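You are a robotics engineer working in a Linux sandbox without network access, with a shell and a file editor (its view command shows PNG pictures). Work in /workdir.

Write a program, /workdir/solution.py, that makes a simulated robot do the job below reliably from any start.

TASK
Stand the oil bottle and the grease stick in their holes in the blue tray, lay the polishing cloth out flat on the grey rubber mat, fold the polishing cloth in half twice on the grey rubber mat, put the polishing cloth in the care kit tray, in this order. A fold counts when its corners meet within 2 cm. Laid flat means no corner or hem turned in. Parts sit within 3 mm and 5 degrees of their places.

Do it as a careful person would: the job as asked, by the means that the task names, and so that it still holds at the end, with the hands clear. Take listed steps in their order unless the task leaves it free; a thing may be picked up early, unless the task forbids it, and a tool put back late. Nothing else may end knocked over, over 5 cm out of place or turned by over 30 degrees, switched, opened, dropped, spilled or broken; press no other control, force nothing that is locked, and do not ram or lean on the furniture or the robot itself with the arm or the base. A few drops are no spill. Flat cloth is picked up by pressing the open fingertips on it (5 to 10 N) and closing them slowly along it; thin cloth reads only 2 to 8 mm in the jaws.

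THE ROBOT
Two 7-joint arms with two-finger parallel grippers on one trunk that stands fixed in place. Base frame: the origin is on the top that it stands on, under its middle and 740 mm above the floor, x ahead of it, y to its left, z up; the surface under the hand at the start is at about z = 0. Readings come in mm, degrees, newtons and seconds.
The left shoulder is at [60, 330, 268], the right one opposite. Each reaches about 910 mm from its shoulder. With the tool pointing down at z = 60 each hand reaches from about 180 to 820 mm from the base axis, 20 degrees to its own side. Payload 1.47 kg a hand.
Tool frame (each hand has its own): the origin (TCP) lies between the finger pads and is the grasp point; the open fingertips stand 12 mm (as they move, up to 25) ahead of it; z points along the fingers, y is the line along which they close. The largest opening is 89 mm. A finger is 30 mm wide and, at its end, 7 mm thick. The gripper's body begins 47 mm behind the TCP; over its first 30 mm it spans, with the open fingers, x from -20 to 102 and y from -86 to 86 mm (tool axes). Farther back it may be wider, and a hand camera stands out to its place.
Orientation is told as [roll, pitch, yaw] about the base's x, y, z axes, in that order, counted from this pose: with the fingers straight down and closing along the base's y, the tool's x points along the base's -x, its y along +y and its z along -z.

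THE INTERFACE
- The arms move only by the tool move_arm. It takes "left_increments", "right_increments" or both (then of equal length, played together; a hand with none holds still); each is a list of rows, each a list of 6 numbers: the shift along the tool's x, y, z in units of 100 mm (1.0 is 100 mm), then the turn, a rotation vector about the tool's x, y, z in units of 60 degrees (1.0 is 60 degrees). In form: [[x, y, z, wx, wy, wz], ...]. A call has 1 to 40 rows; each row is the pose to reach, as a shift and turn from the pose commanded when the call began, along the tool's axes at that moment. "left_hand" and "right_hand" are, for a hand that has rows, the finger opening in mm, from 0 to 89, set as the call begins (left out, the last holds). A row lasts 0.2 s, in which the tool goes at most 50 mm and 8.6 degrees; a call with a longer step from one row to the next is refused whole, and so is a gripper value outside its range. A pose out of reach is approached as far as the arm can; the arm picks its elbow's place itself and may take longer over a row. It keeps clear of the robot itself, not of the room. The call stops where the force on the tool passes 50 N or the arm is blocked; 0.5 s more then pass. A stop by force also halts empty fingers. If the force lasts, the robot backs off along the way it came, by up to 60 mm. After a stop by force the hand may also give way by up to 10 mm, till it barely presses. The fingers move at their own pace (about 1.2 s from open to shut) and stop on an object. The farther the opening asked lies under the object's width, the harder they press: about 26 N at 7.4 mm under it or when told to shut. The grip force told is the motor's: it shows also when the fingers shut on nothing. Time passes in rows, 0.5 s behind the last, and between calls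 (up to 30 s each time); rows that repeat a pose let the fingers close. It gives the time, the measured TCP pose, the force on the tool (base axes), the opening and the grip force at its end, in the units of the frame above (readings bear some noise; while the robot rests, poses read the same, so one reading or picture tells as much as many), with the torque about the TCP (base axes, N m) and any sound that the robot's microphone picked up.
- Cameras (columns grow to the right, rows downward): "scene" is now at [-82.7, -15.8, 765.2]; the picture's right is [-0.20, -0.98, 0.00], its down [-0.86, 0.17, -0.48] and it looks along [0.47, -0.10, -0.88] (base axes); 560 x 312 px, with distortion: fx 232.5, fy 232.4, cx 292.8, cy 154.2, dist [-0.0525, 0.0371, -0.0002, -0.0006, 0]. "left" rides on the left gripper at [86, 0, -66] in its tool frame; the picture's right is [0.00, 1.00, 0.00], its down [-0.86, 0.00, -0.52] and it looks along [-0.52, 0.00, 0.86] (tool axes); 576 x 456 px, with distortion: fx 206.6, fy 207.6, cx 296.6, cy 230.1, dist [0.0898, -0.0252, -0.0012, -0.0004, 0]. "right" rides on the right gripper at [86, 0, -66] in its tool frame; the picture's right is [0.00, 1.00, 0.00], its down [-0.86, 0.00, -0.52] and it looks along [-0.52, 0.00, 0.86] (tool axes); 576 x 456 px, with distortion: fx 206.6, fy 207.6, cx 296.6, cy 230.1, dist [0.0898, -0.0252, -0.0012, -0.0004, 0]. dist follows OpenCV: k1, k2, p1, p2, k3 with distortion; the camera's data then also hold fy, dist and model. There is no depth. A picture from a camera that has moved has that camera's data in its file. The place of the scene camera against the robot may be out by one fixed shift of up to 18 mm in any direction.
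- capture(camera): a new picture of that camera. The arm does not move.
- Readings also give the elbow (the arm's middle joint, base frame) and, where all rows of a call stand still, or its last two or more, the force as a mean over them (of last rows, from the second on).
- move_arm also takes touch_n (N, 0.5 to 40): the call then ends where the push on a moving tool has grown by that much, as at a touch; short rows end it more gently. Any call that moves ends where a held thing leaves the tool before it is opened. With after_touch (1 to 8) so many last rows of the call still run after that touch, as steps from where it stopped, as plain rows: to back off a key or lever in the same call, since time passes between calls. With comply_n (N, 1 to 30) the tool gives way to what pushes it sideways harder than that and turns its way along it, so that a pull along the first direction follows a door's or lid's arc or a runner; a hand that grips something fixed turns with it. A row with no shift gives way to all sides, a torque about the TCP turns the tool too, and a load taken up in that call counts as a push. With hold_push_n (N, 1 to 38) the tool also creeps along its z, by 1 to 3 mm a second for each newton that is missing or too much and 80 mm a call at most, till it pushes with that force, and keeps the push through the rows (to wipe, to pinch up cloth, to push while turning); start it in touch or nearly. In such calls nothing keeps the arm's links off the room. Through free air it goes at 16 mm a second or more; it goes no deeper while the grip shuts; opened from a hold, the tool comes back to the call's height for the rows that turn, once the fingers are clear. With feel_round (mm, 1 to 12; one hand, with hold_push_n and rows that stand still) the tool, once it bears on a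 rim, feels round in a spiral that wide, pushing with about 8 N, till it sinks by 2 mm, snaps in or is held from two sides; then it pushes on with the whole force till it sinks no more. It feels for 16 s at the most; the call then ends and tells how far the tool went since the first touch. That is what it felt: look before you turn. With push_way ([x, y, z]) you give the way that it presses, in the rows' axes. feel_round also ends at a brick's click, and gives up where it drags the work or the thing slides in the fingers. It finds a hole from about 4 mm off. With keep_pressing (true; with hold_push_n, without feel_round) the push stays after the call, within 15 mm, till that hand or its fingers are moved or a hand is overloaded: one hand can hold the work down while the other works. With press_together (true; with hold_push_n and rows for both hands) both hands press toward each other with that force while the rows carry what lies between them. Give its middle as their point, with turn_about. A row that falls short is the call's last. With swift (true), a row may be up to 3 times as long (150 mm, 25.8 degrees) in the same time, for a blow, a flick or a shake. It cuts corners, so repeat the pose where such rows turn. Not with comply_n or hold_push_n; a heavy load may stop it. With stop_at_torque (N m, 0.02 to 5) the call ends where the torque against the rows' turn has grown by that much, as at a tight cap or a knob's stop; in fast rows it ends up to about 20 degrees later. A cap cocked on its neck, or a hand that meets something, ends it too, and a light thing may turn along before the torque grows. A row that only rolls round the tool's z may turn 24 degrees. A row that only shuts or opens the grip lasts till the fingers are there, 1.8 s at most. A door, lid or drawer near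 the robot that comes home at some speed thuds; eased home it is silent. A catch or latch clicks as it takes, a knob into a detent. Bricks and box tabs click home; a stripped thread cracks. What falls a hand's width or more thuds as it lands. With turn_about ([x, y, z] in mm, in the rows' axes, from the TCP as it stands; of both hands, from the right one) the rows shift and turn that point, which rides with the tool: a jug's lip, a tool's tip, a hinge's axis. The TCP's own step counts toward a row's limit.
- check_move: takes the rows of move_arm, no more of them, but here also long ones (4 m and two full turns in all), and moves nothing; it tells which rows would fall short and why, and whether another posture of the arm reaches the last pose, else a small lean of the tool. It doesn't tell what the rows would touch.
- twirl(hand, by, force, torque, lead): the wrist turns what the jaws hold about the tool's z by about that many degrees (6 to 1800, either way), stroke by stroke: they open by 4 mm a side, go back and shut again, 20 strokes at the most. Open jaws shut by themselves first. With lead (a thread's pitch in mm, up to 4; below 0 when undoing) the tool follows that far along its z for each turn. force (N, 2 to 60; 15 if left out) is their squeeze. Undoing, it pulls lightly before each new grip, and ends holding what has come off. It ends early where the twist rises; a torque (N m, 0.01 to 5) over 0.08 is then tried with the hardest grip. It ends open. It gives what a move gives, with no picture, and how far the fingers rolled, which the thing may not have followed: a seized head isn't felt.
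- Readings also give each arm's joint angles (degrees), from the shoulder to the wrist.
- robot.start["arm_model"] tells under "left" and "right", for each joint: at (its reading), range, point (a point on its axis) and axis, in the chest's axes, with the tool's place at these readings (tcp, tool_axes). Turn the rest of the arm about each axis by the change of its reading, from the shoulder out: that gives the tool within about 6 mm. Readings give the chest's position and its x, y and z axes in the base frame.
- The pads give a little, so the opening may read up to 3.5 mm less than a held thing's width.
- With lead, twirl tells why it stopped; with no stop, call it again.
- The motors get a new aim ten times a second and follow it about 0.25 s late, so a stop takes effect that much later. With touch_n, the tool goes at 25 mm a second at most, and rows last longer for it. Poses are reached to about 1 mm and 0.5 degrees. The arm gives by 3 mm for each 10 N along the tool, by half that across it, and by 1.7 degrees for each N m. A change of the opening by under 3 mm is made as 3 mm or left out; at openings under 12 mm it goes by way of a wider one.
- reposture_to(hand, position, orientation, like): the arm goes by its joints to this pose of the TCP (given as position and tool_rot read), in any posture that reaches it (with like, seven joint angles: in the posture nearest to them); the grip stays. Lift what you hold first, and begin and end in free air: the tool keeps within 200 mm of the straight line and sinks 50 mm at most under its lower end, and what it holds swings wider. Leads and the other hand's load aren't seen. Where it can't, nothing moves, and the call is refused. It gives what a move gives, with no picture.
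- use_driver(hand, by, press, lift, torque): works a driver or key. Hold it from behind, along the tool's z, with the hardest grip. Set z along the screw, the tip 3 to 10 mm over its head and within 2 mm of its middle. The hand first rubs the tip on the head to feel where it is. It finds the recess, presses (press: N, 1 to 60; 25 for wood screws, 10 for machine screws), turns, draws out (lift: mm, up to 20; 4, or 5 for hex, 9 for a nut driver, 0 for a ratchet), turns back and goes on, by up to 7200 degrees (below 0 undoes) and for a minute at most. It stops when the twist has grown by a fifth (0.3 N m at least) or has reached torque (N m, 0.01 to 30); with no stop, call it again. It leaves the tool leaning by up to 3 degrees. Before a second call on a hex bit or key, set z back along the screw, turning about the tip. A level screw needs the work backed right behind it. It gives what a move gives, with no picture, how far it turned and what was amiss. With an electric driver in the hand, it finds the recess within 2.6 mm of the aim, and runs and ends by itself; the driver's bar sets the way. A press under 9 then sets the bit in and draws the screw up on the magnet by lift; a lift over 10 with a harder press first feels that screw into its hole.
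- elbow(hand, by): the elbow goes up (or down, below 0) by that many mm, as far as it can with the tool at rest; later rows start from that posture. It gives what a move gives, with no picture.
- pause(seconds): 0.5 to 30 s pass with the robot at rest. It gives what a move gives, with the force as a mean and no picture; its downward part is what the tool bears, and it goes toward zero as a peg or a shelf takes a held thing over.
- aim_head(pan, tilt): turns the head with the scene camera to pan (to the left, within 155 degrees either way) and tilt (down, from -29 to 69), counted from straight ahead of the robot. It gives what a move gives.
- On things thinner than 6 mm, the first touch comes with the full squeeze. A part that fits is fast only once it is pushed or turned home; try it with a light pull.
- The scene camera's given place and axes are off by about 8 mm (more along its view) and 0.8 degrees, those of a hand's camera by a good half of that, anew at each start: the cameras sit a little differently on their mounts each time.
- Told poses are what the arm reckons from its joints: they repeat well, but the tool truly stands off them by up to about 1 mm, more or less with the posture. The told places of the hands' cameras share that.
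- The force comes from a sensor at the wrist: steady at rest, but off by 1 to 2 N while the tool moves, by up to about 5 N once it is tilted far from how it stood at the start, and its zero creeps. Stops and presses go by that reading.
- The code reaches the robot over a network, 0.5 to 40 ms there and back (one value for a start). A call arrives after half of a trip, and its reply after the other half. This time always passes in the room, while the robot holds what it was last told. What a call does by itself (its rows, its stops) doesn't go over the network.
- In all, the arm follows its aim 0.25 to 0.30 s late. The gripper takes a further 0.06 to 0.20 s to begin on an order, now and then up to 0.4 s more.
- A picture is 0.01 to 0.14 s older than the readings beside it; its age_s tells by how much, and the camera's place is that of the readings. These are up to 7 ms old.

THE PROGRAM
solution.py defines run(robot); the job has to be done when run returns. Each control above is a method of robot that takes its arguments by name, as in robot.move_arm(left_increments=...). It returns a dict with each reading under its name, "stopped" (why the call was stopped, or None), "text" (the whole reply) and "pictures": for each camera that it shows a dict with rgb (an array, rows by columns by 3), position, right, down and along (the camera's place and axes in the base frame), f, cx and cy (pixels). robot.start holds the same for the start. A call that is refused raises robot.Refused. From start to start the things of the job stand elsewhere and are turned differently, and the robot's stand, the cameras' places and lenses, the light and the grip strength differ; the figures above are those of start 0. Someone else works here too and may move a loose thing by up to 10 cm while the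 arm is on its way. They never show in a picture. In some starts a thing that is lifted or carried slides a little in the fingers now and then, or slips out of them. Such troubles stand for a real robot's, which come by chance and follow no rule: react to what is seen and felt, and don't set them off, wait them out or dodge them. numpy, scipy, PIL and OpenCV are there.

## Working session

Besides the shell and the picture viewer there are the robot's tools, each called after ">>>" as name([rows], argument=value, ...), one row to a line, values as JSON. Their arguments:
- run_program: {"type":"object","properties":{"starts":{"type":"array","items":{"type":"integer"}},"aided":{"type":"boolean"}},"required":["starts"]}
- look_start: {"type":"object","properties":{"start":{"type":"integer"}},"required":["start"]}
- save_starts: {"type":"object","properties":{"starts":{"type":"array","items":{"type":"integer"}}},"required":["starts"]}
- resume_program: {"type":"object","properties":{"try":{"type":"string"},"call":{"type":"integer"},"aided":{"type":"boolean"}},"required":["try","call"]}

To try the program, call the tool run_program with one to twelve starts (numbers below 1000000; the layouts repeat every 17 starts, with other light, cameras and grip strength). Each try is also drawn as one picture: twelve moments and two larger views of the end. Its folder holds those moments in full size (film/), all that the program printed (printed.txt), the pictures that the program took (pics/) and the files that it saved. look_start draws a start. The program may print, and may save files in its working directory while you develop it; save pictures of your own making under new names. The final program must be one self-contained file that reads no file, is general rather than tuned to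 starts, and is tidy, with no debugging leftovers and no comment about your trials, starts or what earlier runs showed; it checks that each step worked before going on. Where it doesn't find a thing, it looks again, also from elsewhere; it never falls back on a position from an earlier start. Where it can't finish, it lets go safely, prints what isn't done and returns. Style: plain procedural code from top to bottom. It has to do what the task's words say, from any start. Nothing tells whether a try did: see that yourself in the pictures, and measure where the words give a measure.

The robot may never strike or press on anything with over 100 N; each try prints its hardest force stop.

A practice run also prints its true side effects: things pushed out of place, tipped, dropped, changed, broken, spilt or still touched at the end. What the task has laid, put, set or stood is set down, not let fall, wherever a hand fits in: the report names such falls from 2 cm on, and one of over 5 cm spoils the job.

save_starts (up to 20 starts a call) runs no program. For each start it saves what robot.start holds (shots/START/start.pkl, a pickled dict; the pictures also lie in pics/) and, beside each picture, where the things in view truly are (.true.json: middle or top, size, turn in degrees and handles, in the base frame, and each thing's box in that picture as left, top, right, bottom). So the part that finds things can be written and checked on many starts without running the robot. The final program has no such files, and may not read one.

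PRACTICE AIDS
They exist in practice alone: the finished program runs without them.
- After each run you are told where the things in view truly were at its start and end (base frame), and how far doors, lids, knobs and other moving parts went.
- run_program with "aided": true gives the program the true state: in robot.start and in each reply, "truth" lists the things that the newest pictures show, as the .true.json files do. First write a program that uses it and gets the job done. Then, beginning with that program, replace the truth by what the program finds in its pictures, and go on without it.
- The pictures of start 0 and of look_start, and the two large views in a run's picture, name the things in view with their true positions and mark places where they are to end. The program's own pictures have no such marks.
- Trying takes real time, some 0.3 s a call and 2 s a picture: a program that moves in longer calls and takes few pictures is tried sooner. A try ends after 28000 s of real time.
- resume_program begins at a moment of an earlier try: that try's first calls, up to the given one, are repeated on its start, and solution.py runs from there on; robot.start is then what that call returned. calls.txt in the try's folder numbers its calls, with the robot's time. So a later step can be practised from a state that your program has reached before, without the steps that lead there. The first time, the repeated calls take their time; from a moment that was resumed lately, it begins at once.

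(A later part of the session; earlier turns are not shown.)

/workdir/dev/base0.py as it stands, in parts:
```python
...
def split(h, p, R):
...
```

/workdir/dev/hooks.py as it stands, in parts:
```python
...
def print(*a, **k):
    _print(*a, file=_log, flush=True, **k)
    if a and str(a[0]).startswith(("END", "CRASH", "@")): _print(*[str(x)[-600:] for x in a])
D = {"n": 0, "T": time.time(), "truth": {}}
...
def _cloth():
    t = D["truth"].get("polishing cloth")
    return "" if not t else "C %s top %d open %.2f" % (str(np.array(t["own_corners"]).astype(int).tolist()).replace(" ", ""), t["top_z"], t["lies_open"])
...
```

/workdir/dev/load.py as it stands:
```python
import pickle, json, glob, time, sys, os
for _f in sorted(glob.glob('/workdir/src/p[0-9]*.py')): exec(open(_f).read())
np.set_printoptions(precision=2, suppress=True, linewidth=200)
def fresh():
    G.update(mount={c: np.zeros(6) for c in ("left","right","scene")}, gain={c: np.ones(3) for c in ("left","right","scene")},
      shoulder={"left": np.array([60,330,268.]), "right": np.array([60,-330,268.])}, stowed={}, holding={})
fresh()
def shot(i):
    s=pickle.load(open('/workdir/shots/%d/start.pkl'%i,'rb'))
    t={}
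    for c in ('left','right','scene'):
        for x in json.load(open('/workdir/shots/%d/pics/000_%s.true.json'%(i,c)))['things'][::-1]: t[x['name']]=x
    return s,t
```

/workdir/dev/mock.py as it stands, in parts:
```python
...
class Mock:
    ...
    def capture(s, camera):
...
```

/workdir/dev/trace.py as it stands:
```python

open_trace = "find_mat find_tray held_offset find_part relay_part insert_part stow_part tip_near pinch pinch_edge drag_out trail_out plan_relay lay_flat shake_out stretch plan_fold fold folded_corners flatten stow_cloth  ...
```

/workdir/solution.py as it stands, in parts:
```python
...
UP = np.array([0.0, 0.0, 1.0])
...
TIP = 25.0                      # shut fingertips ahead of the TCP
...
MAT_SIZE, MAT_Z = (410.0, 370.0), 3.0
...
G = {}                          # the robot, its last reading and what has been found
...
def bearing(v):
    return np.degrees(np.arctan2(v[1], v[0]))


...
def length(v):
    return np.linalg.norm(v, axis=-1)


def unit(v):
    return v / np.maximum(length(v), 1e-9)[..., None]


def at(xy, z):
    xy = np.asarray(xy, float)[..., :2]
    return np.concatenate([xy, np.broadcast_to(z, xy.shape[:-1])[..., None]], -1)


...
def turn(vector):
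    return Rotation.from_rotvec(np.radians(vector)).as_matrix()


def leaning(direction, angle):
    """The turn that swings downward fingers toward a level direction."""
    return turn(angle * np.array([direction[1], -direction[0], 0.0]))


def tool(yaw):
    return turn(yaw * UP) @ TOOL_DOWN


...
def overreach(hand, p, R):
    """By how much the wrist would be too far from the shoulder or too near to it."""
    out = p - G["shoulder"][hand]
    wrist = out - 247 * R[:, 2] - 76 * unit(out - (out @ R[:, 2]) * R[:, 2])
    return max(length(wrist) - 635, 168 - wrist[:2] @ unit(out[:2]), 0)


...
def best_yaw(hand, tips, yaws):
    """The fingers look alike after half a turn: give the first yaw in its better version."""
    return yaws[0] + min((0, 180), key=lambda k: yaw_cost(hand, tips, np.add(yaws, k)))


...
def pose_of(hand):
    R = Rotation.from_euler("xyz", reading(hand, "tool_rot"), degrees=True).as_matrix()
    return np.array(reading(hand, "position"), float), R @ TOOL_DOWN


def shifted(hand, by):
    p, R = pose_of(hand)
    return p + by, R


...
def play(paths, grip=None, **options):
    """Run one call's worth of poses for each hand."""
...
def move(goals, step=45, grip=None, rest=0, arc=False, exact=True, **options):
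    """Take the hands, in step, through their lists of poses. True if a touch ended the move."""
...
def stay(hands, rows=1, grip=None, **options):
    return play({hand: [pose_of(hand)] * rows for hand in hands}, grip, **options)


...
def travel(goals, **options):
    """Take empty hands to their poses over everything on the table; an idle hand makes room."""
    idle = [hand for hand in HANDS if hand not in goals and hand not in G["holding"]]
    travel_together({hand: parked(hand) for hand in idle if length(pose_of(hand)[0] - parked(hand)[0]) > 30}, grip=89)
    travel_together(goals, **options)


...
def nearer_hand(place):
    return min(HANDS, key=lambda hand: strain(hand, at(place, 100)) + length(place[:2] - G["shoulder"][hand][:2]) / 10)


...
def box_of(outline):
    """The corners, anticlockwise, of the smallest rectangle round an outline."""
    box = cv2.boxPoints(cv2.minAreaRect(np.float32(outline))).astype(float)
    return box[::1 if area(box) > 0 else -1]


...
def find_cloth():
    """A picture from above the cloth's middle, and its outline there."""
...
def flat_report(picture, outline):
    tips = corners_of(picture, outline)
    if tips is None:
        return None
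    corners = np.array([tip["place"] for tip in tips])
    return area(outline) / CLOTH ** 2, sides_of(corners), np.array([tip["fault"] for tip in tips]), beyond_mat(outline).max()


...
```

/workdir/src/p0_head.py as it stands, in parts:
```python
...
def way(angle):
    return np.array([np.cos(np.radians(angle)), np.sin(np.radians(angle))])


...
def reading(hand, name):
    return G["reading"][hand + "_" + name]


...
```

View /workdir/tmp/a.png

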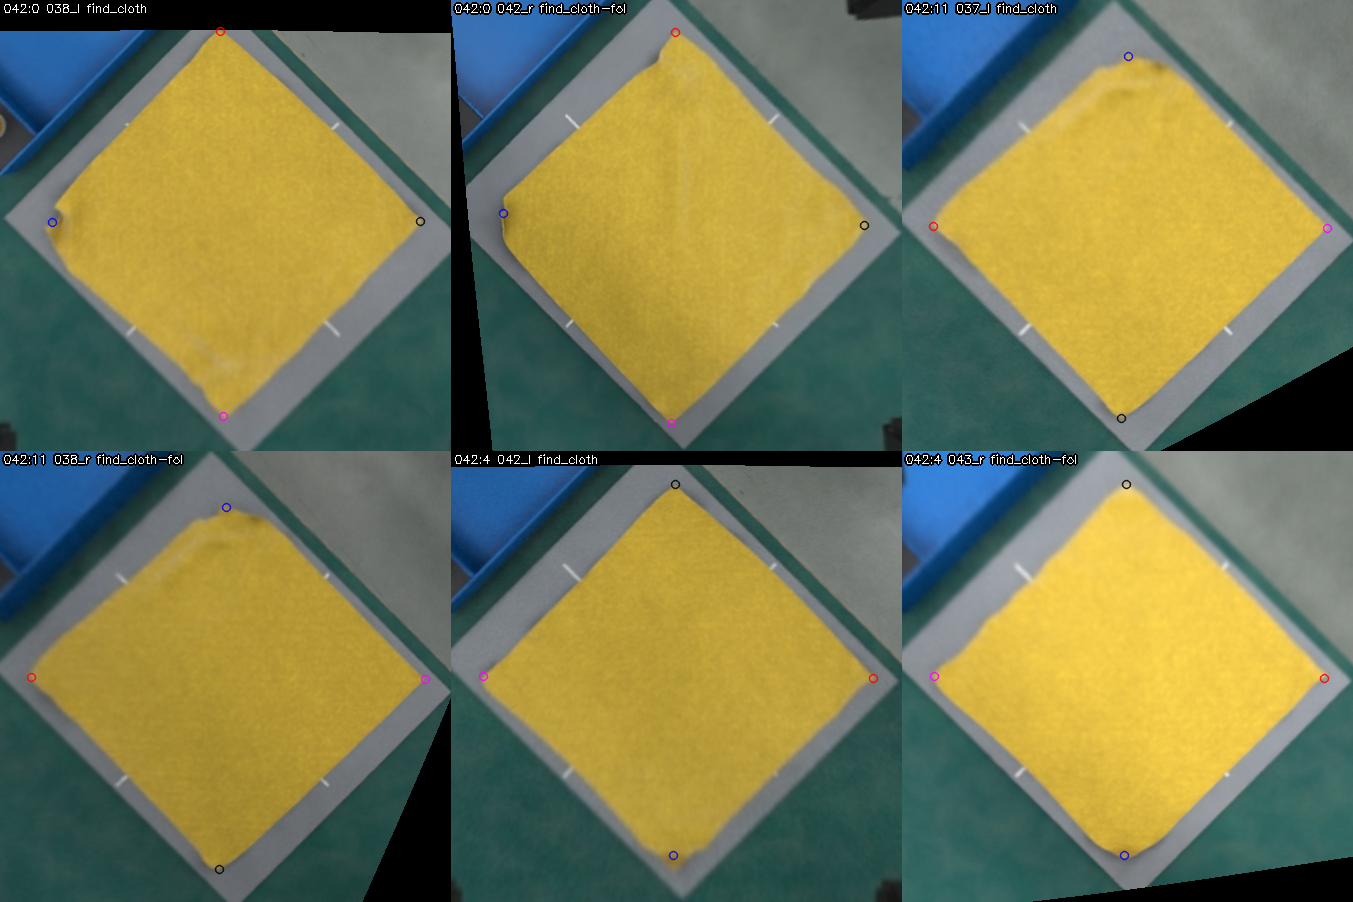

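```bash
cd /workdir && ls runs/042_start0/film | head -20; grep -n "release_and_pat\|lay_flat" runs/042_start0/log.txt | tail -14 | cut -c1-330; tail -5 runs/042_start0/calls.txt; tail -3 runs/042_start11/calls.txt;  tail -3 runs/042_start1/calls.txt
```

```text
00_0s.png
01_24s.png
02_48s.png
03_61s.png
04_92s.png
05_116s.png
06_151s.png
07_183s.png
08_234s.png
09_279s.png
10_348s.png
11_424s.png
193:  313.8 move_arm<release_and_pat | l [680.8  -9.3  76.2] [ 0  0 -4] F[0 1 0] g0.0/20 | r [ 505.  -185.2   79.5] [  0   0 175] F[0 0 0] g0.0/21  C [[554,196,6],[296,36,16],[498,-217,11],[657,-45,8]] top 47 open 0.83
194:>> lay_flat (-1.00, 250.10) -> None (cpu 0.1, real 857)
222:  355.5 move_arm<release_and_pat | l [481.4 193.2  88.5] [  0   0 180] F[ 0  0 -1] g50.0/0 | r [303.8  12.7  86.5] [ 0  0 90] F[0 0 0] g49.7/0  C [[731,18,4],[502,217,18],[271,14,13],[503,-222,6]] top 21 open 0.97
223:  356.9 move_arm<release_and_pat | l [477.8 196.1  79.5] [  0   0 180] F[0 0 0] g0.0/21 | r [301.1  16.8  79.7] [ 0  0 90] F[0 0 0] g0.0/21  C [[731,18,4],[502,217,18],[271,14,12],[503,-222,6]] top 21 open 0.97
224:  358.1 move_arm<release_and_pat | l [477.9 196.1  41.2] [  0   0 180] F[0 0 0] g0.0/21 | r [301.2  17.8  40.4] [ 0  0 90] F[0 0 0] g0.0/21  C [[731,18,4],[502,216,19],[271,14,12],[503,-222,6]] top 21 open 0.97
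225:  359.7 move_arm<release_and_pat | l [478.5 195.9  29.3] [  0   0 180] F[0 0 0] g0.0/21 | r [301.4  17.   29.4] [ 0  0 90] F[0 0 3] g0.0/21  C [[731,18,4],[502,215,23],[269,13,6],[503,-222,6]] top 23 open 0.97
226:  360.7 move_arm<release_and_pat | l [477.6 196.3  79.1] [  0   0 180] F[0 0 0] g0.0/21 | r [301.   16.7  79.6] [ 0  0 89] F[0 0 0] g0.0/21  C [[731,18,4],[501,220,21],[269,14,10],[503,-222,6]] top 21 open 0.97
227:>> lay_flat (1, 249.17) -> None (cpu 0.1, real 968)
255:  404.4 move_arm<release_and_pat | l [694.3   7.2  88.4] [  0   0 -89] F[0 0 0] g50.0/0 | r [ 485.8 -199.3   86.4] [  0   0 -28] F[0 0 0] g50.0/0  C [[715,0,15],[500,207,25],[248,5,4],[487,-226,7]] top 25 open 0.98
256:  405.8 move_arm<release_and_pat | l [697.4   3.   79.8] [  2  -1 -90] F[0 0 0] g0.0/21 | r [ 489.9 -202.8   79.8] [  0   0 -28] F[0 0 0] g0.0/22  C [[715,0,15],[500,207,25],[248,5,4],[487,-226,7]] top 25 open 0.98
257:  406.9 move_arm<release_and_pat | l [696.4   4.5  41.7] [  2  -1 -90] F[0 0 0] g0.0/20 | r [ 489.4 -202.3   41.2] [  0   0 -28] F[0 0 0] g0.0/21  C [[715,0,15],[500,207,25],[248,5,4],[487,-226,7]] top 25 open 0.98
258:  408.5 move_arm<release_and_pat | l [697.2   4.   29.1] [  2  -1 -90] F[-2  1  4] g0.0/20 | r [ 489.5 -202.4   29.5] [  0   0 -28] F[0 0 2] g0.0/22  C [[718,0,4],[500,207,25],[248,5,4],[486,-227,4]] top 25 open 0.98
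259:  409.5 move_arm<release_and_pat | l [696.3   3.9  75.3] [  2  -1 -90] F[ 0  0 -1] g0.0/21 | r [ 488.8 -202.9   79.5] [  0   0 -28] F[1 0 0] g0.0/22  C [[718,0,4],[500,207,25],[248,5,4],[486,-227,7]] top 25 open 0.98
260:>> lay_flat (-1, 291.84) -> None (cpu 0.1, real 1098)
213 416.4 s move_arm
214 416.4 s capture
215 419.9 s move_arm
216 423.9 s move_arm
217 423.9 s capture
183 365.1 s move_arm
184 368.3 s move_arm
185 368.3 s capture
183 352.0 s move_arm
184 355.8 s move_arm
185 355.8 s capture
```

View /workdir/runs/042_start0/film.png

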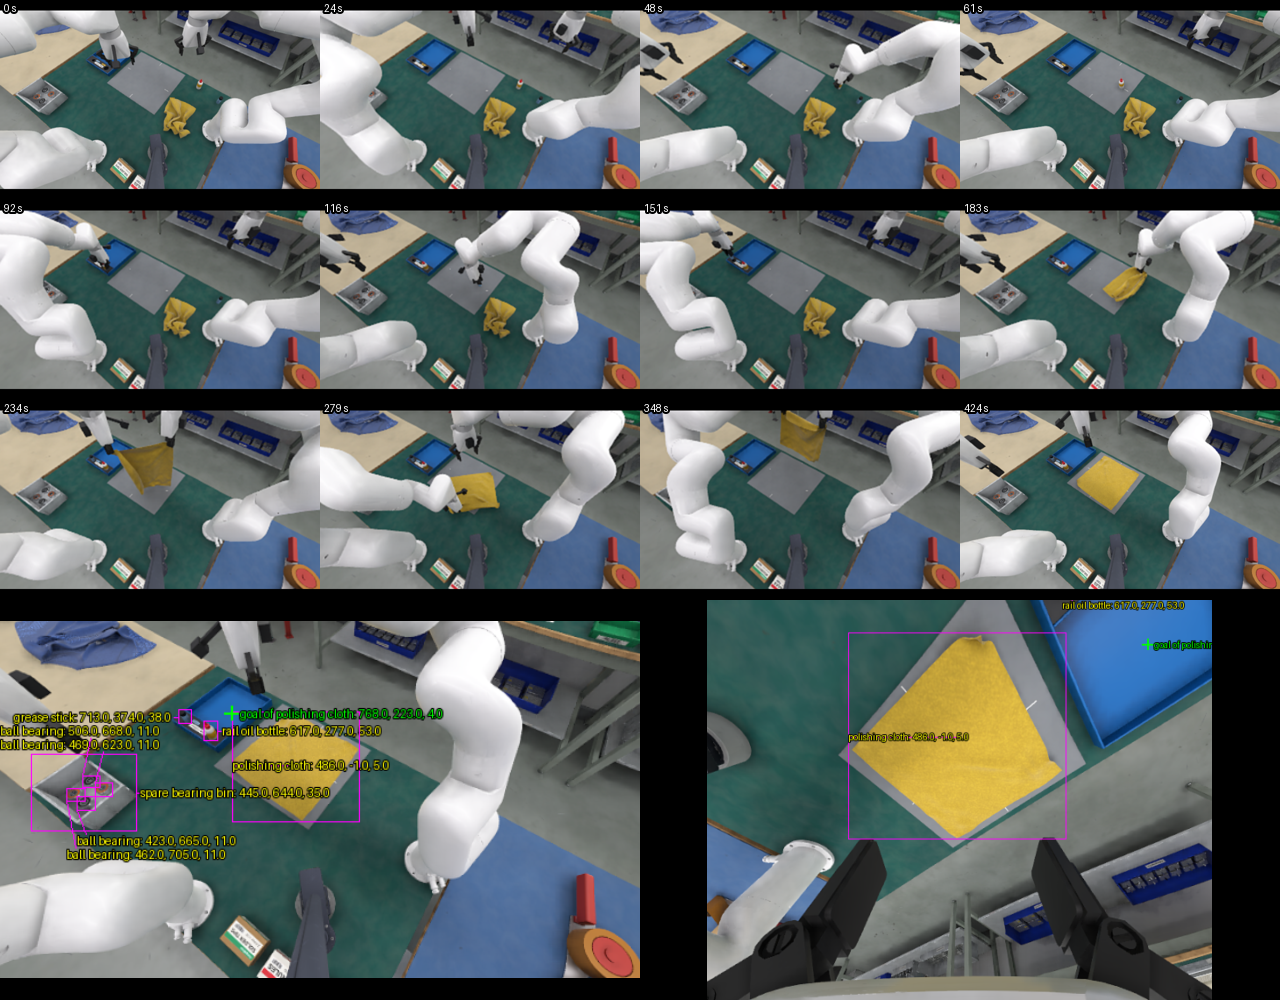

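```bash
cd /workdir && grep -n "def spread" -A16 dev/vis0.py; grep -ln "spread(" dev/*.py; cat dev/e22.py | head -20; sed -n 1,3p runs/042_start9/calls.txt; grep -n "FLAT" runs/042_start9/log.txt | cut -c1-60; grep -n "capture" runs/042_start9/calls.txt | tail -18; ls runs/042_start9/*.pkl | tail -18
```

```text
137:def spread(h, p, d, yaw, gap=50, z0=6, push=6, tilt=0):
138-    """press shut fingers at p, open them so that the outer one sweeps along d"""
139-    R = tilted(yaw, d, tilt)
140-    go(h, np.r_[pos(h)[:2], z0 + 85])
141-    go(h, (np.r_[p, z0 + 85], R), grip=0, hold=3)
142-    go(h, np.r_[p, z0 + 50], np.r_[p, z0 + 32], step=25)
143-    play({h: [S["cmd"][h]] * 4}, hold_push_n=push); sh(h, "pressed")
144-    z = pos(h)[2]
145-    play({h: [(np.r_[p + d * gap / 2 * k, z], R) for k in (0.3, 0.7, 1, 1)]}, grip={h: gap}, hold_push_n=push); sh(h, "spread")
146-    go(h, np.r_[p + d * gap / 2, z0 + 85])
147-
148-def plough2(h, hem, d, yaw, depth, clear, push, stack=2.6, gaps=(52, 38, 25, 14), stay=1.0, z0=3, cb=None):
149-    gap = depth + clear
150-    def pose(g, z):
151-        a = np.degrees(np.arctan(stack / (max(g, 10) + 7)))
152-        R = tilted(yaw, d, a)
153-        tip = hem + d * (depth - gap / 2 + stay * (gap - max(g, 4)) / 2)
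dev/e16.py
dev/e17.py
dev/vis0.py
def run(robot):
    begin(robot)
    T = time.time()
    c = cl("start")
    K = c[:, :2].mean(0)
    d = unit([1, -1]); n = np.array([-d[1], d[0]])
    def log(tag): print(tag, st(None, K, d, n), S['top'], S['open'])
    log("start")
    h = "left"
    go("right", [350, -380, 300])
    go(h, ([430, 60, 180], tool(45)))
    q = ploughN({h: (K, d, 45)}, DEPTH, 12, PUSH, STACK)[h]; log("pinched"); snap(h, "pinched")
    go(h, (np.r_[q + d * 10, 80], tool(45)), step=25, hold=1); log("low"); sh(h); snap(h, "low")
    go(h, np.r_[q + d * 50, 180], np.r_[q + d * 70, 290], step=40, hold=1); log("hang"); sh(h); snap("scene", "hang"); snap(h, "hang")
    B = np.array([767, 223.0]); Y = np.array([0, 1.0]); X = np.array([1.0, 0])
    def log(tag): print(tag, st(None, B, X, Y), S['top'], S['open'])
    def at(s, z, a):
        R = tilted(180, X, a)
        return np.r_[B + Y * s, z] - 25 * R[:, 2], R
    go(h, at(0, 270, 22), at(100, 270, 22), step=35, hold=3); log("over"); sh(h); snap("scene", "over"); snap(h, "over")
1 3.0 s move_arm
2 3.0 s capture
3 8.6 s move_arm
102:FLAT? None C [[154,-186,1],[157,-67,1],[311,-87,4],[229,
167:FLAT? (1.004028927259125, array([325.5, 325.3, 333. , 33
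115:115 236.0 s capture
137:137 272.6 s capture
139:139 273.8 s capture
141:141 279.9 s capture
142:142 280.0 s capture
152:152 297.5 s capture
153:153 297.6 s capture
165:165 315.7 s capture
167:167 321.7 s capture
168:168 321.8 s capture
178:178 338.8 s capture
179:179 338.9 s capture
180:180 339.0 s capture
181:181 339.1 s capture
193:193 358.6 s capture
195:195 362.0 s capture
197:197 366.2 s capture
214:214 396.3 s capture
runs/042_start9/v031_l_pinch-pinch_tip-shake_out.pkl
runs/042_start9/v032_l_look_at_cloth-find_cloth.pkl
runs/042_start9/v033_l_look_at_cloth-find_cloth-folde.pkl
runs/042_start9/v034_l_pinch-fold-fold_once.pkl
runs/042_start9/v035_r_pinch-fold-fold_once.pkl
runs/042_start9/v036_l_lower_corner-fold-fold_once.pkl
runs/042_start9/v037_r_lower_corner-fold-fold_once.pkl
runs/042_start9/v038_l_look_at_cloth-find_cloth-folde.pkl
runs/042_start9/v039_l_pinch-fold-fold_again.pkl
runs/042_start9/v040_r_pinch-fold-fold_again.pkl
runs/042_start9/v041_l_lower_corner-fold-fold_again.pkl
runs/042_start9/v042_r_lower_corner-fold-fold_again.pkl
runs/042_start9/v043_l_lower_corner-fold-fold_again.pkl
runs/042_start9/v044_s_lower_corner-fold-fold_again.pkl
runs/042_start9/v045_l_find_tray-stow_cloth.pkl
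runs/042_start9/v046_l_look_at_cloth-find_cloth-folde.pkl
runs/042_start9/v047_l_pinch-stow_cloth.pkl
runs/042_start9/v048_l_look_at_cloth-find_cloth.pkl
```

```bash
cd /workdir && cat > dev/res.py <<'EOF'

def resume(robot):
    """rebuild G from the saved picture nearest before this moment"""
    import glob
    t, best = robot.start["t"], None
    for folder in FOLDERS:
        for f in sorted(glob.glob("/workdir/runs/%s/v*.pkl" % folder))[::-1]:
            d = pickle.load(open(f, "rb"))
            if abs(d["reading"]["t"] - t) < 0.25 and length(np.subtract(d["reading"]["left_position"], robot.start["left_position"])) < 2 \
               and length(np.subtract(d["reading"]["right_position"], robot.start["right_position"])) < 2:
                best = f; break
            if d["reading"]["t"] < t - 1: break
        if best: break
    print("@ resumed", best)
    G.update(d["G"]); G.update(robot=robot, reading=robot.start); D["truth"].update({k: v for k, v in d["all"].items() if k not in D["truth"]})
def true_corners():
    return np.array(D["truth"]["polishing cloth"]["own_corners"], float)
EOF
cat > dev/y1.py <<'EOF'
FOLDERS = ["042_start0", "042_start11", "042_start1", "042_start9"]
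def ahead(gap):
    return np.interp(gap, (0, 25, 40, 55, 70, 89), (24.6, 25.3, 24.4, 22.1, 18.8, 12.3))

def wipe_pose(hand, corner, inward, yaw, gap, z, depth=58, lean=1.2):
    tip = at(corner + (depth - gap / 2) * inward, z)
    tilt = leaning(-inward, lean)
    pitched = (tilt @ tool(yaw) @ turn((0, pitch, 0)) for pitch in sorted(range(-32, 33, 4), key=abs))
    R = min(pitched, key=lambda R: overreach(hand, at(corner + depth / 2 * inward, MAT_Z + TIP), R))
    return tip - ahead(gap) * R[:, 2], R

def wipe(spots, push=8):
    grips = {hand: (c, i, best_yaw(hand, [at(c, 0)], [bearing(i) + 90])) for hand, (c, i) in spots.items()}
    travel({hand: wipe_pose(hand, *g, 0, 60) for hand, g in grips.items()}, grip=0, rest=1)
    move({hand: [wipe_pose(hand, *g, 0, z) for z in (25, 12)] for hand, g in grips.items()}, step=25)
    stay(grips, 5, hold_push_n=push)
    for narrow, wide in itertools.pairwise([0, 15, 30, 45, 62]):
        z = {hand: (pose_of(hand)[0] + ahead(narrow) * pose_of(hand)[1][:, 2])[2] for hand in grips}
        play({hand: [wipe_pose(hand, *g, opening, z[hand]) for opening in ((wide + narrow) / 2, wide)] for hand, g in grips.items()}, wide, hold_push_n=push)
    move({hand: [shifted(hand, 60 * UP)] for hand in grips})

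def run(robot):
    resume(robot)
    for k in range(2):
        picture, outline = find_cloth()
        print("@ FLAT?", flat_report(picture, outline), _cloth())
        if k: break
        box = box_of(outline)
        for c in box:
            hand = nearer_hand(c)
            wipe({hand: (c, unit(box.mean(0) - c))})
            print("@ wiped", hand, c, _cloth())
EOF
cat > dev/build.sh <<'EOF'
#!/bin/bash
# build.sh [extra.py]  -> dev solution with hooks
cd /workdir
cat src/p[0-9]*.py dev/trace.py dev/res.py $(for f in "$@"; do echo dev/$f; done) dev/hooks.py > solution.py
python3 -m py_compile solution.py && wc -l solution.py
EOF
dev/build.sh y1.py
```

```text
1526 solution.py
```

>>> resume_program(try="042_start0", call=217, aided=true)

```text
start 0: the program ran to its end; ended at 496 s after 44 calls; force stops 0; side effects: none; picture: runs/043_start0/film.png
truly, at the start (base frame, mm): rail oil bottle middle [362.0, -334.0, 47.0], turned -113.0 degrees; grease stick middle [228.0, -424.0, 32.0], turned -62.0 degrees; polishing cloth middle [166.0, -133.0, 21.0], its own corners [[68.0, -195.0, 1.0], [131.0, -88.0, 1.0], [266.0, -163.0, 1.0], [211.0, -272.0, 1.0]], 29% lying open; grey rubber mat top [491.0, 4.0, 3.0], turned 45.0 degrees; care kit tray top [767.0, 223.0, 4.0], turned 45.0 degrees
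truly, at the end (base frame, mm): rail oil bottle middle [617.0, 277.0, 53.0], turned -34.0 degrees; grease stick middle [713.0, 374.0, 38.0], turned 55.0 degrees; polishing cloth middle [486.0, 0.0, 4.0], its own corners [[723.0, -2.0, 4.0], [494.0, 229.0, 12.0], [247.0, 5.0, 4.0], [486.0, -232.0, 5.0]], 99% lying open; grey rubber mat top [491.0, 4.0, 3.0], turned 45.0 degrees; care kit tray top [768.0, 223.0, 4.0], turned 45.0 degrees; spare bearing bin middle [445.0, 644.0, 35.0], turned 47.0 degrees; ball bearing middle [469.0, 623.0, 11.0], turned 52.0 degrees; ball bearing middle [423.0, 665.0, 11.0], turned 46.0 degrees; ball bearing middle [506.0, 668.0, 11.0], turned 43.0 degrees; ball bearing middle [462.0, 705.0, 11.0], turned 42.0 degrees
@ resumed /workdir/runs/042_start0/v042_r_look_at_cloth-find_cloth-folde.pkl
@ FLAT? None C [[718,0,4],[500,207,25],[248,5,4],[486,-227,7]] top 25 open 0.98
@ wiped left [247.5   5.6] C [[718,0,4],[500,207,25],[247,5,4],[486,-227,7]] top 25 open 0.98
@ wiped right [ 482. -240.] C [[718,0,4],[500,207,25],[247,5,4],[486,-232,5]] top 25 open 0.98
@ wiped right [724.6  -8.5] C [[723,-2,4],[500,207,25],[247,5,4],[486,-232,5]] top 25 open 0.99
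@ wiped left [490.  237.2] C [[723,-2,4],[494,229,13],[247,5,4],[486,-232,5]] top 15 open 0.99
@ FLAT? (1.0112636305892013, array([339.9, 334.3, 331.3, 332.8]), array([ 8.9,  9.6, 12.7,  6.2]), -9.629285772573951) C [[723,-2,4],[494,229,12],[247,5,4],[486,-232,5]] top 14 open 0.99
END C [[723,-2,4],[494,229,12],[247,5,4],[486,-232,5]] top 14 open 0.99 r [617 277  53] t0 g [713 374  38] t0 real 1168
```

>>> resume_program(try="042_start11", call=185, aided=true)

```text
start 11: the program ran to its end; ended at 441 s after 46 calls; force stops 0; side effects: none; picture: runs/044_start11/film.png
truly, at the start (base frame, mm): rail oil bottle middle [264.0, -402.0, 47.0], turned -178.0 degrees; grease stick middle [375.0, -309.0, 32.0], turned 38.0 degrees; polishing cloth middle [234.0, -154.0, 18.0], its own corners [[162.0, -225.0, 1.0], [171.0, -105.0, 2.0], [330.0, -138.0, 4.0], [355.0, -232.0, 1.0]], 28% lying open; grey rubber mat top [491.0, 4.0, 3.0], turned 45.0 degrees; care kit tray top [767.0, 223.0, 4.0], turned 45.0 degrees
truly, at the end (base frame, mm): rail oil bottle middle [617.0, 277.0, 53.0], turned -85.0 degrees; grease stick middle [712.0, 374.0, 38.0], turned 119.0 degrees; polishing cloth middle [576.0, -9.0, 6.0], its own corners [[583.0, 214.0, 4.0], [784.0, -20.0, 0.0], [585.0, -226.0, -24.0], [342.0, -8.0, 4.0]], 91% lying open; grey rubber mat top [491.0, 4.0, 3.0], turned 45.0 degrees; care kit tray top [767.0, 223.0, 4.0], turned 45.0 degrees; ball bearing middle [428.0, 582.0, 11.0], turned 51.0 degrees; ball bearing middle [385.0, 620.0, 11.0], turned 52.0 degrees; spare bearing bin middle [445.0, 644.0, 35.0], turned 47.0 degrees; ball bearing middle [469.0, 623.0, 11.0], turned 52.0 degrees; ball bearing middle [423.0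, 665.0, 11.0], turned 46.0 degrees; ball bearing middle [506.0, 668.0, 11.0], turned 43.0 degrees; ball bearing middle [462.0, 705.0, 11.0], turned 42.0 degrees; care kit tray middle [746.0, 244.0, 15.0], turned 45.0 degrees
@ resumed /workdir/runs/042_start11/v038_r_look_at_cloth-find_cloth-folde.pkl
@ FLAT? (0.9976269504624448, array([340.5, 307.9, 312.8, 326.3]), array([ 9.8,  2.9, 26.5, 12.5]), -11.322209256433354) C [[494,234,4],[698,0,10],[492,-239,4],[264,8,4]] top 16 open 0.98
@ wiped left [255.7   8.8] C [[494,234,4],[698,0,10],[492,-239,4],[262,9,4]] top 16 open 0.98
@ wiped right [ 489.5 -238.3] C [[494,234,4],[698,0,10],[492,-239,4],[262,9,4]] top 16 open 0.98
@ wiped right [733.8  -7.2] C [[544,224,4],[762,-5,39],[551,-240,-2],[311,-3,4]] top 66 open 0.98
@ wiped left [500. 240.] C [[583,214,4],[784,-20,0],[585,-226,-24],[342,-8,4]] top 32 open 0.91
@ FLAT? (0.9088361285561881, array([313.6, 286.2, 302.4, 333.3]), array([11.2, 12.1, 27.1,  8.2]), 47.628457181201014) C [[583,214,4],[784,-20,0],[585,-226,-24],[342,-8,4]] top 32 open 0.91
END C [[583,214,4],[784,-20,0],[585,-226,-24],[342,-8,4]] top 32 open 0.91 r [617 277  53] t0 g [712 374  38] t0 real 873
```

```bash
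ls -t /workdir/runs | head -3
```

```text
044_start11
043_start0
042_start14
```

```bash
cd /workdir && grep -v "^>>" runs/044_start11/log.txt | sed -n '22,52p' | cut -c1-220; python3 dev/tv2.py 2 290 1.2 runs/043_start0/v*.pkl runs/044_start11/v001*.pkl $(ls runs/044_start11/v*.pkl | tail -1)
```

```text
  399.4 move_arm<wipe | r [ 490.6 -202.6   28.5] [  1   0 179] F[0 2 6] g45.1/2  C [[494,234,4],[698,0,10],[492,-239,4],[262,9,4]] top 16 open 0.98
  400.4 move_arm<wipe | r [ 490.6 -211.1   25.9] [  1   0 179] F[1 1 6] g62.7/2  C [[494,234,4],[698,0,10],[492,-239,4],[262,9,4]] top 16 open 0.98
  401.4 move_arm<wipe | r [ 488.6 -212.4   81.7] [  2   0 179] F[0 0 0] g62.5/0  C [[494,234,4],[698,0,10],[492,-239,4],[262,9,4]] top 16 open 0.98
@ wiped right [ 489.5 -238.3] C [[494,234,4],[698,0,10],[492,-239,4],[262,9,4]] top 16 open 0.98
  402.4 move_arm<travel | r [ 487.5 -212.6  150.3] [  2   0 178] F[0 0 0] g62.5/0  
  405.9 move_arm<travel | r [675.7  -6.4  83.7] [  1   4 -92] F[0 0 0] g0.0/23  
  407.1 move_arm<wipe | r [675.8  -7.1  37.6] [  1   4 -92] F[0 0 0] g0.0/23  C [[494,234,4],[698,0,10],[492,-239,4],[262,9,4]] top 16 open 0.98
  408.7 move_arm<wipe | r [676.5  -5.9  30. ] [  1   4 -92] F[-4 -2  8] g0.0/23  C [[494,234,4],[698,0,10],[492,-239,4],[262,9,4]] top 19 open 0.98
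  409.7 move_arm<wipe | r [682.9  -6.2  30.8] [  2   4 -92] F[-4 -1  8] g15.2/0  C [[494,234,4],[700,0,9],[492,-239,4],[262,9,4]] top 16 open 0.98
  411.2 move_arm<wipe | r [688.9  -6.5  28.4] [  1   4 -92] F[-4  0  6] g29.9/0  C [[495,234,4],[705,-2,10],[495,-237,4],[262,8,4]] top 16 open 0.99
  412.2 move_arm<wipe | r [698.2  -9.   24.7] [  1   4 -92] F[-3  0  3] g46.9/0  C [[508,229,4],[721,-5,6],[508,-237,4],[272,4,4]] top 14 open 0.99
  413.2 move_arm<wipe | r [706.4  -7.6  22.2] [  1   4 -92] F[-4  0  5] g63.6/0  C [[522,227,4],[738,-5,5],[527,-238,3],[288,0,4]] top 15 open 0.98
  414.1 move_arm<wipe | r [705.7  -8.2  79.3] [  1   4 -92] F[-1  0  0] g61.6/0  C [[544,224,4],[762,-5,39],[551,-240,-2],[311,-3,4]] top 66 open 0.98
@ wiped right [733.8  -7.2] C [[544,224,4],[762,-5,39],[551,-240,-2],[311,-3,4]] top 66 open 0.98
  415.3 move_arm<travel | r [706.2  -9.2 150.3] [  1   4 -92] F[0 0 0] g62.0/0  
  419.5 move_arm<travel | r [ 402.8 -489.5  300.1] [   0    0 -140] F[0 0 0] g88.9/0  
  422.4 move_arm<travel | l [499.  182.4  83.5] [ -1   0 179] F[0 0 0] g0.0/22  
  423.6 move_arm<wipe | l [498.8 181.4  36.8] [ -1   0 178] F[0 0 0] g0.0/22  C [[583,214,4],[784,-20,0],[585,-226,-24],[342,-8,4]] top 32 open 0.91
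  425.2 move_arm<wipe | l [499.3 181.2  27.2] [ -1   0 178] F[-6  2 14] g0.0/23  C [[583,214,4],[784,-20,0],[585,-226,-24],[342,-8,4]] top 32 open 0.91
  426.2 move_arm<wipe | l [499.1 187.9  28. ] [ -1   0 179] F[-1 -1  7] g14.7/0  C [[583,214,4],[784,-20,0],[585,-226,-24],[342,-8,4]] top 32 open 0.91
  427.2 move_arm<wipe | l [499.5 195.9  28. ] [ -1   0 179] F[-2 -1  8] g29.9/1  C [[583,214,4],[784,-20,0],[585,-226,-24],[342,-8,4]] top 32 open 0.91
  428.1 move_arm<wipe | l [499.9 204.7  26.7] [ -1   0 179] F[ 0 -1  7] g45.5/1  C [[583,214,4],[784,-20,0],[585,-226,-24],[342,-8,4]] top 32 open 0.91
  429.1 move_arm<wipe | l [499.7 211.6  23.7] [ -1   0 179] F[ 1 -1  6] g62.5/1  C [[583,214,4],[784,-20,0],[585,-226,-24],[342,-8,4]] top 32 open 0.91
  430.1 move_arm<wipe | l [497.6 213.2  80.9] [ -2   0 179] F[0 0 0] g61.6/0  C [[583,214,4],[784,-20,0],[585,-226,-24],[342,-8,4]] top 32 open 0.91
@ wiped left [500. 240.] C [[583,214,4],[784,-20,0],[585,-226,-24],[342,-8,4]] top 32 open 0.91
  431.1 move_arm<travel | l [498.1 213.2 149.5] [ -2   0 179] F[0 0 0] g61.6/0  
  433.3 move_arm<travel | l [552.8  -1.8 345.1] [  0   0 178] F[0 0 0] g88.4/0  
  PIC v002_l_look_at_cloth-find_cloth
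  437.3 move_arm<travel | l [404.1 490.9 299.5] [   0    0 -136] F[1 0 0] g88.4/0  
  441.4 move_arm<travel | r [607.1  23.7 343.2] [   1    6 -140] F[0 0 0] g88.9/0  
  PIC v003_r_look_at_cloth-find_cloth
```

View /workdir/runs/044_start11/film.png

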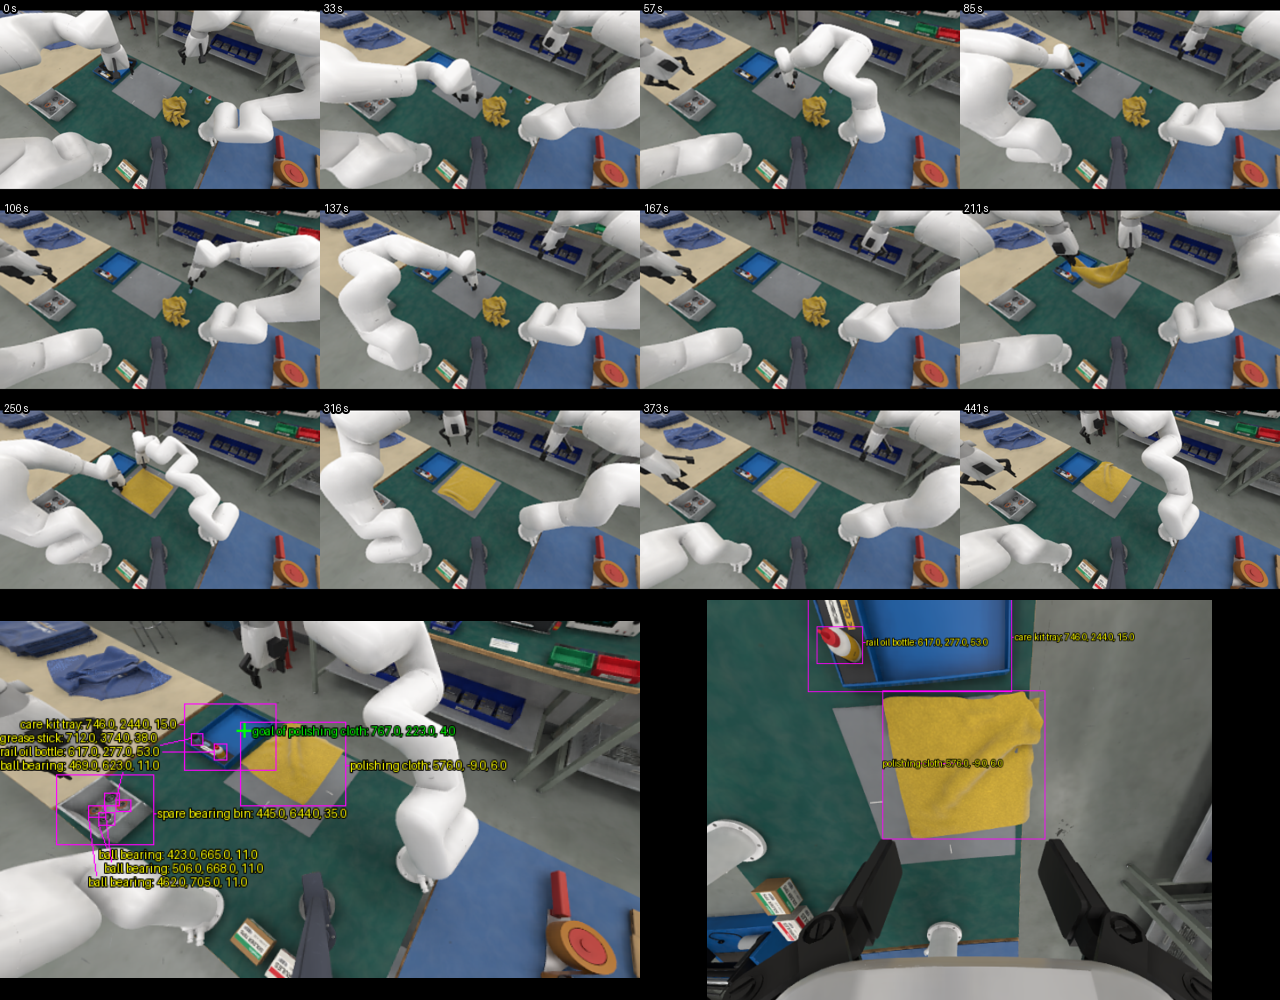

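```bash
cd /workdir && cat > tmp/rel.py <<'EOF'
import re,glob,json,numpy as np
np.set_printoptions(linewidth=200)
for f in sorted(glob.glob('runs/042_start*/log.txt')):
    L=open(f).read().split('\n')
    for i,l in enumerate(L):
        if 'release<release_and_pat' in l and ' | r ' in l and ' | l ' in l and 'release_and_pat' in L[i+5]:
            def C(l): return np.array(json.loads(re.search(r'C (\S+)',l).group(1)))
            out=[]
            for h in 'lr':
                m=re.search(r'\| %s \[([^\]]*)\]'%h,L[i-1]); p=np.array(m.group(1).split(),float)
                g=re.search(r'\| %s .*? g([\d.]+)'%h,L[i-1]).group(1)
                c=C(L[i-1]); k=np.linalg.norm(c[:,:2]-p[:2],axis=1).argmin()
                o=(p[:2]-c[:,:2].mean(0)); o/=np.linalg.norm(o); n=o[::-1]*(-1,1)
                s=''
                for j in (-1,1,5):
                    c=C(L[i+j])[k]; s+=' (%3d %3d z%2d)'%((c[:2]-p[:2])@o,(c[:2]-p[:2])@n,c[2])
                out.append('%s g%s%s'%(h,g,s))
            print(f[9:16].strip('/l'),l.split()[0],L[i+6][:12],' | '.join(out))
EOF
python3 tmp/rel.py
```

```text
(no output)
```

```bash
cd /workdir && sed -n 219,223p runs/042_start0/log.txt | cut -c1-200; sed -i "s/'release<release_and_pat' in l and/'release' in l and 'release' not in L[i-1] and/" tmp/rel.py; python3 tmp/rel.py
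```

```text
  348.4 move_arm<carry_hem | l [708.8 -39.5 348.9] [  13   22 -178] F[ 1 -1  0] g2.9/26 | r [ 542.2 -222.7  353.5] [ 0  0 90] F[0 0 0] g2.2/26  C [[762,15,81],[732,-39,356],[542,-220,350],[576,-234,44
  352.4 move_arm<carry_hem | l [480.9 193.2  32.8] [  0   0 180] F[ 0 -1  0] g2.9/26 | r [304.1  13.9  31.6] [ 0  0 90] F[1 1 2] g2.2/26  C [[730,18,4],[506,193,30],[304,17,28],[503,-222,6]] top 30 op
  354.4 move_arm<release | l [481.2 193.3  33.3] [  0   0 180] F[0 0 0] g50.0/0 | r [303.7  13.5  30.8] [ 0  0 90] F[0 0 0] g49.7/0  C [[731,18,4],[502,217,18],[280,15,25],[503,-222,6]] top 25 open 0.
  355.5 move_arm<release_and_pat | l [481.4 193.2  88.5] [  0   0 180] F[ 0  0 -1] g50.0/0 | r [303.8  12.7  86.5] [ 0  0 90] F[0 0 0] g49.7/0  C [[731,18,4],[502,217,18],[271,14,13],[503,-222,6]] top
  356.9 move_arm<release_and_pat | l [477.8 196.1  79.5] [  0   0 180] F[0 0 0] g0.0/21 | r [301.1  16.8  79.7] [ 0  0 90] F[0 0 0] g0.0/21  C [[731,18,4],[502,217,18],[271,14,12],[503,-222,6]] top 21
start0 307.6 >> lay_flat  l g2.9 (-13  -1 z23) (-21  -8 z20) (-18 -40 z 8) | r g2.2 (  0  -1 z28) ( 29  -3 z19) ( 34  -3 z11)
start0 354.4 >> lay_flat  l g2.9 ( -4 -24 z30) ( 20 -24 z18) ( 23 -23 z21) | r g2.2 (  0  -3 z28) ( 33   1 z13) ( 35   2 z10)
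start0 403.3 >> lay_flat  l g2.2 (  0   0 z21) ( 19  -6 z15) ( 22  -6 z 4) | r g1.4 (  0   0 z26) ( 26   0 z 7) ( 27  -1 z 7)
start1 241.4 >> lay_flat  l g2.3 (-11 -10 z14) (-14  -5 z 4) (-14  -5 z 4) | r g3.6 (  0  -2 z13) ( 16   0 z14) ( 16   0 z13)
start1 286.2 >> lay_flat  l g2.7 ( -7 -28 z 4) ( -6 -26 z 4) ( -2 -27 z 4) | r g2.1 (  0   5 z31) ( 20  -7 z17) ( 22  -7 z12)
start1 336.0 >> lay_flat  l g2.1 (  0  -2 z26) ( 28  -1 z16) ( 31   0 z11) | r g2.7 (  3   3 z18) ( 17  22 z15) ( 17  23 z15)
start11 253.1 >> lay_flat  l g2.0 (  0   0 z 9) ( 23   3 z 4) ( 30  -1 z 4) | r g2.4 ( -2   0 z33) (-14  24 z24) (-14  31 z10)
start11 302.1 >> lay_flat  l g2.0 (  0   3 z15) ( 33   6 z11) ( 34   7 z 4) | r g2.9 (  0  -4 z 8) ( 11  -6 z 4) ( 11  -4 z 4)
start11 346.2 >> lay_flat  l g2.4 (  0   0 z 7) ( 35   1 z 4) ( 35   1 z 4) | r g3.3 (  0  -6 z14) ( 11  -7 z10) ( 11  -7 z10)
start13 257.6 >> lay_flat  l g2.2 (  0  -6 z11) ( 20 -13 z 4) ( 21 -16 z 4) | r g2.2 ( -2   5 z 8) (  1   0 z 4) (  1   0 z 4)
start13 302.1 >> lay_flat  l g1.9 (  0  -2 z10) ( 11  -2 z 4) ( 18  -4 z 4) | r g1.9 (  0   2 z20) ( 36   5 z 4) ( 36   5 z 4)
start13 345.6 >> lay_flat  l g1.9 (  0  -2 z17) ( 32  -2 z 8) ( 32  -2 z 8) | r g3.7 (  0   1 z21) ( 17   1 z11) ( 18   0 z12)
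start14 315.1 >> lay_flat  l g2.9 (  0  -5 z47) ( 41  -7 z13) ( 42  -7 z12) | r g1.9 (  0   1 z 9) (  7  -1 z19) ( 10   0 z14)
start14 412.5 >> lay_flat  l g13.1 (  1  -7 z12) ( 24 -22 z 4) ( 25 -23 z 4) | r g2.6 ( -1  -1 z19) (  2  -3 z21) (  8  -4 z10)
start14 519.8 >> lay_flat  l g2.9 (  0  -4 z10) ( 28  -4 z 4) ( 31  -2 z 4) | r g2.9 ( -2  -5 z 8) ( 13 -10 z 4) ( 15  -9 z 4)
start14 560.9 >> fold (330 l g1.9 (  3   2 z26) ( 26 -24 z10) ( 28 -28 z 4) | r g3.2 ( 10 -11 z17) ( 13   7 z14) ( 18  17 z 7)
start2 249.6 >> lay_flat  l g1.9 (  0   2 z 6) ( 16   3 z13) ( 21   1 z 4) | r g2.8 (  0  -2 z25) ( 16  -5 z27) ( 18  -6 z27)
start2 291.9 >> lay_flat  l g1.9 (  0   2 z14) ( 18   2 z 4) ( 18   2 z 4) | r g2.5 (  0   3 z 7) ( 30   2 z 4) ( 32   1 z 4)
start2 335.2 >> lay_flat  l g2.8 (  0   9 z32) ( 26   5 z26) ( 27   5 z26) | r g1.9 (  0   0 z13) ( 35  -1 z 4) ( 35  -1 z 4)
start4 269.9 >> lay_flat  l g2.5 (  0   1 z11) ( 29   3 z 4) ( 29   3 z 4) | r g2.9 ( -3  -3 z23) ( 13 -10 z23) ( 18 -12 z20)
start4 310.2 >> lay_flat  l g2.9 (  0   0 z 5) (  0   0 z 4) (  0   0 z 4) | r g2.5 ( 10 -15 z 4) ( 19   3 z 8) ( 20   7 z 7)
start4 351.3 >> lay_flat  l g2.1 (  0  -5 z 7) ( 22   4 z15) ( 26   6 z 5) | r g3.2 (  0   5 z28) ( 29   7 z14) ( 23   5 z23)
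start4 404.1 >> fold (330 l g2.9 (  0   0 z14) ( 11  -7 z 8) ( 11  -9 z 6) | r g2.5 ( -3   2 z30) ( 24  39 z17) ( 25  41 z16)
start9 259.2 >> lay_flat  l g2.3 (  0  -2 z24) ( 18  -5 z16) ( 20  -3 z15) | r g2.1 (  0   0 z 6) ( 26  -5 z 4) ( 29  -5 z 4)
start9 302.4 >> fold (330 l g2.9 ( -2  -2 z26) ( 13 -20 z19) ( 18 -23 z17) | r g2.3 (  6  -4 z20) ( 29  28 z 4) ( 28  33 z 4)
start9 343.9 >> fold (165 l g2.9 (-103  -2 z16) (-109  14 z 6) (-109  14 z 7) | r g3.1 ( -1  -5 z17) (-32   2 z12) (-40   3 z13)
```

```bash
cd /workdir
cat > dev/ylib.py <<'EOF'
FOLDERS = ["042_start0", "042_start11", "042_start1", "042_start9"]
def ahead(gap):
    return np.interp(gap, (0, 25, 40, 55, 70, 89), (24.6, 25.3, 24.4, 22.1, 18.8, 12.3))

def jaw_pose(hand, corner, inward, yaw, depth, gap, z, lean=0):
    """inner finger's face at depth; lean>0: outer finger lower"""
    tip = at(corner + (depth - max(gap, 3) / 2) * inward, z)
    tilt = leaning(inward, lean)
    pitched = (tilt @ tool(yaw) @ turn((0, pitch, 0)) for pitch in sorted(range(-32, 33, 4), key=abs))
    R = min(pitched, key=lambda R: overreach(hand, at(corner + depth / 2 * inward, MAT_Z + TIP), R))
    return tip - ahead(gap) * R[:, 2], R

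def tip_z(hand):
    p, R = pose_of(hand)
    return (p + ahead(reading(hand, "finger_gap")) * R[:, 2])[2]

def rel(grips):
    c = true_corners(); out = []
    for hand, g in grips.items():
        k = length(c[:, :2] - g[0]).argmin(); d = c[k, :2] - g[0]
        out.append("%s(%3d %3d z%2d g%.1f)" % (hand[0], d @ g[1], d @ (g[1][::-1] * (-1, 1)), c[k, 2], reading(hand, "finger_gap")))
    return " ".join(out) + " top %d" % D["truth"]["polishing cloth"]["top_z"]

def slide(grips, depth, gaps, push, lean=lambda gap: 0, log=False):
    for a, b in itertools.pairwise(gaps):
        z = {hand: tip_z(hand) for hand in grips}
        play({hand: [jaw_pose(hand, *g, depth, o, z[hand], lean(o)) for o in ((a + b) / 2, b)] for hand, g in grips.items()}, b, hold_push_n=push)
        if log: print("@   gap", b, rel(grips))

def wipe(grips, depth=58, push=8, lean=-1.2):
    travel({hand: jaw_pose(hand, *g, depth, 0, 60, lean) for hand, g in grips.items()}, grip=0, rest=1)
    move({hand: [jaw_pose(hand, *g, depth, 0, z, lean) for z in (25, 12)] for hand, g in grips.items()}, step=25)
    stay(grips, 5, hold_push_n=push)
    slide(grips, depth, [0, 15, 30, 45, 62], push, lambda gap: lean)
    move({hand: [shifted(hand, 60 * UP)] for hand in grips})

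def grips_at(places):
    c = true_corners()[:, :2]; out = {}
    for hand, place in places.items():
        k = length(c - place).argmin(); i = unit(c.mean(0) - c[k])
        out[hand] = (c[k], i, best_yaw(hand, [at(c[k], 0)], [bearing(i) + 90]))
    return out
EOF
cat > dev/y2.py <<'EOF'
def run(robot):
    resume(robot)
    P = {"left": (490, 237), "right": (250, 5)}
    wipe({"left": (np.array([490, 237.]), way(-90), 180)})
    for a, gap, push, gaps in ((14, 48, 8, (36, 24, 12, 0)), (14, 48, 8, (42, 36, 24, 12, 0)), (20, 44, 10, (32, 20, 0)), (14, 40, 6, (28, 16, 0))):
        grips = grips_at(P); depth = a + gap
        print("@ trial", a, gap, push, rel(grips))
        travel({hand: jaw_pose(hand, *g, depth, gap, 60) for hand, g in grips.items()}, grip=gap, rest=1)
        move({hand: [jaw_pose(hand, *g, depth, gap, z) for z in (25, 11)] for hand, g in grips.items()}, step=25)
        stay(grips, 5, hold_push_n=push)
        slide(grips, depth, (gap, *gaps), push, log=True)
        move({hand: [jaw_pose(hand, *g, depth, 0, z) for z in (30,)] for hand, g in grips.items()}, step=25)
        body = unit(sum(g[1] for g in grips.values()))
        move({hand: [jaw_pose(hand, g[0] + 50 * body, *g[1:], depth, 0, 110)] for hand, g in grips.items()}, step=30, rest=2)
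        print("@  up", rel(grips)); capture("left"); capture("right")
        move({hand: [jaw_pose(hand, *g, depth, 0, z) for z in (30, 12)] for hand, g in grips.items()}, step=25)
        stay(grips, 5, hold_push_n=push)
        print("@  down", rel(grips))
        slide(grips, depth, (0, 15, 30, 45, gap + 14), push, log=True)
        move({hand: [shifted(hand, 70 * UP)] for hand in grips}, rest=2)
        print("@  after", rel(grips)); capture("left"); capture("right")
EOF
dev/build.sh ylib.py y2.py
```

```text
1557 solution.py
```

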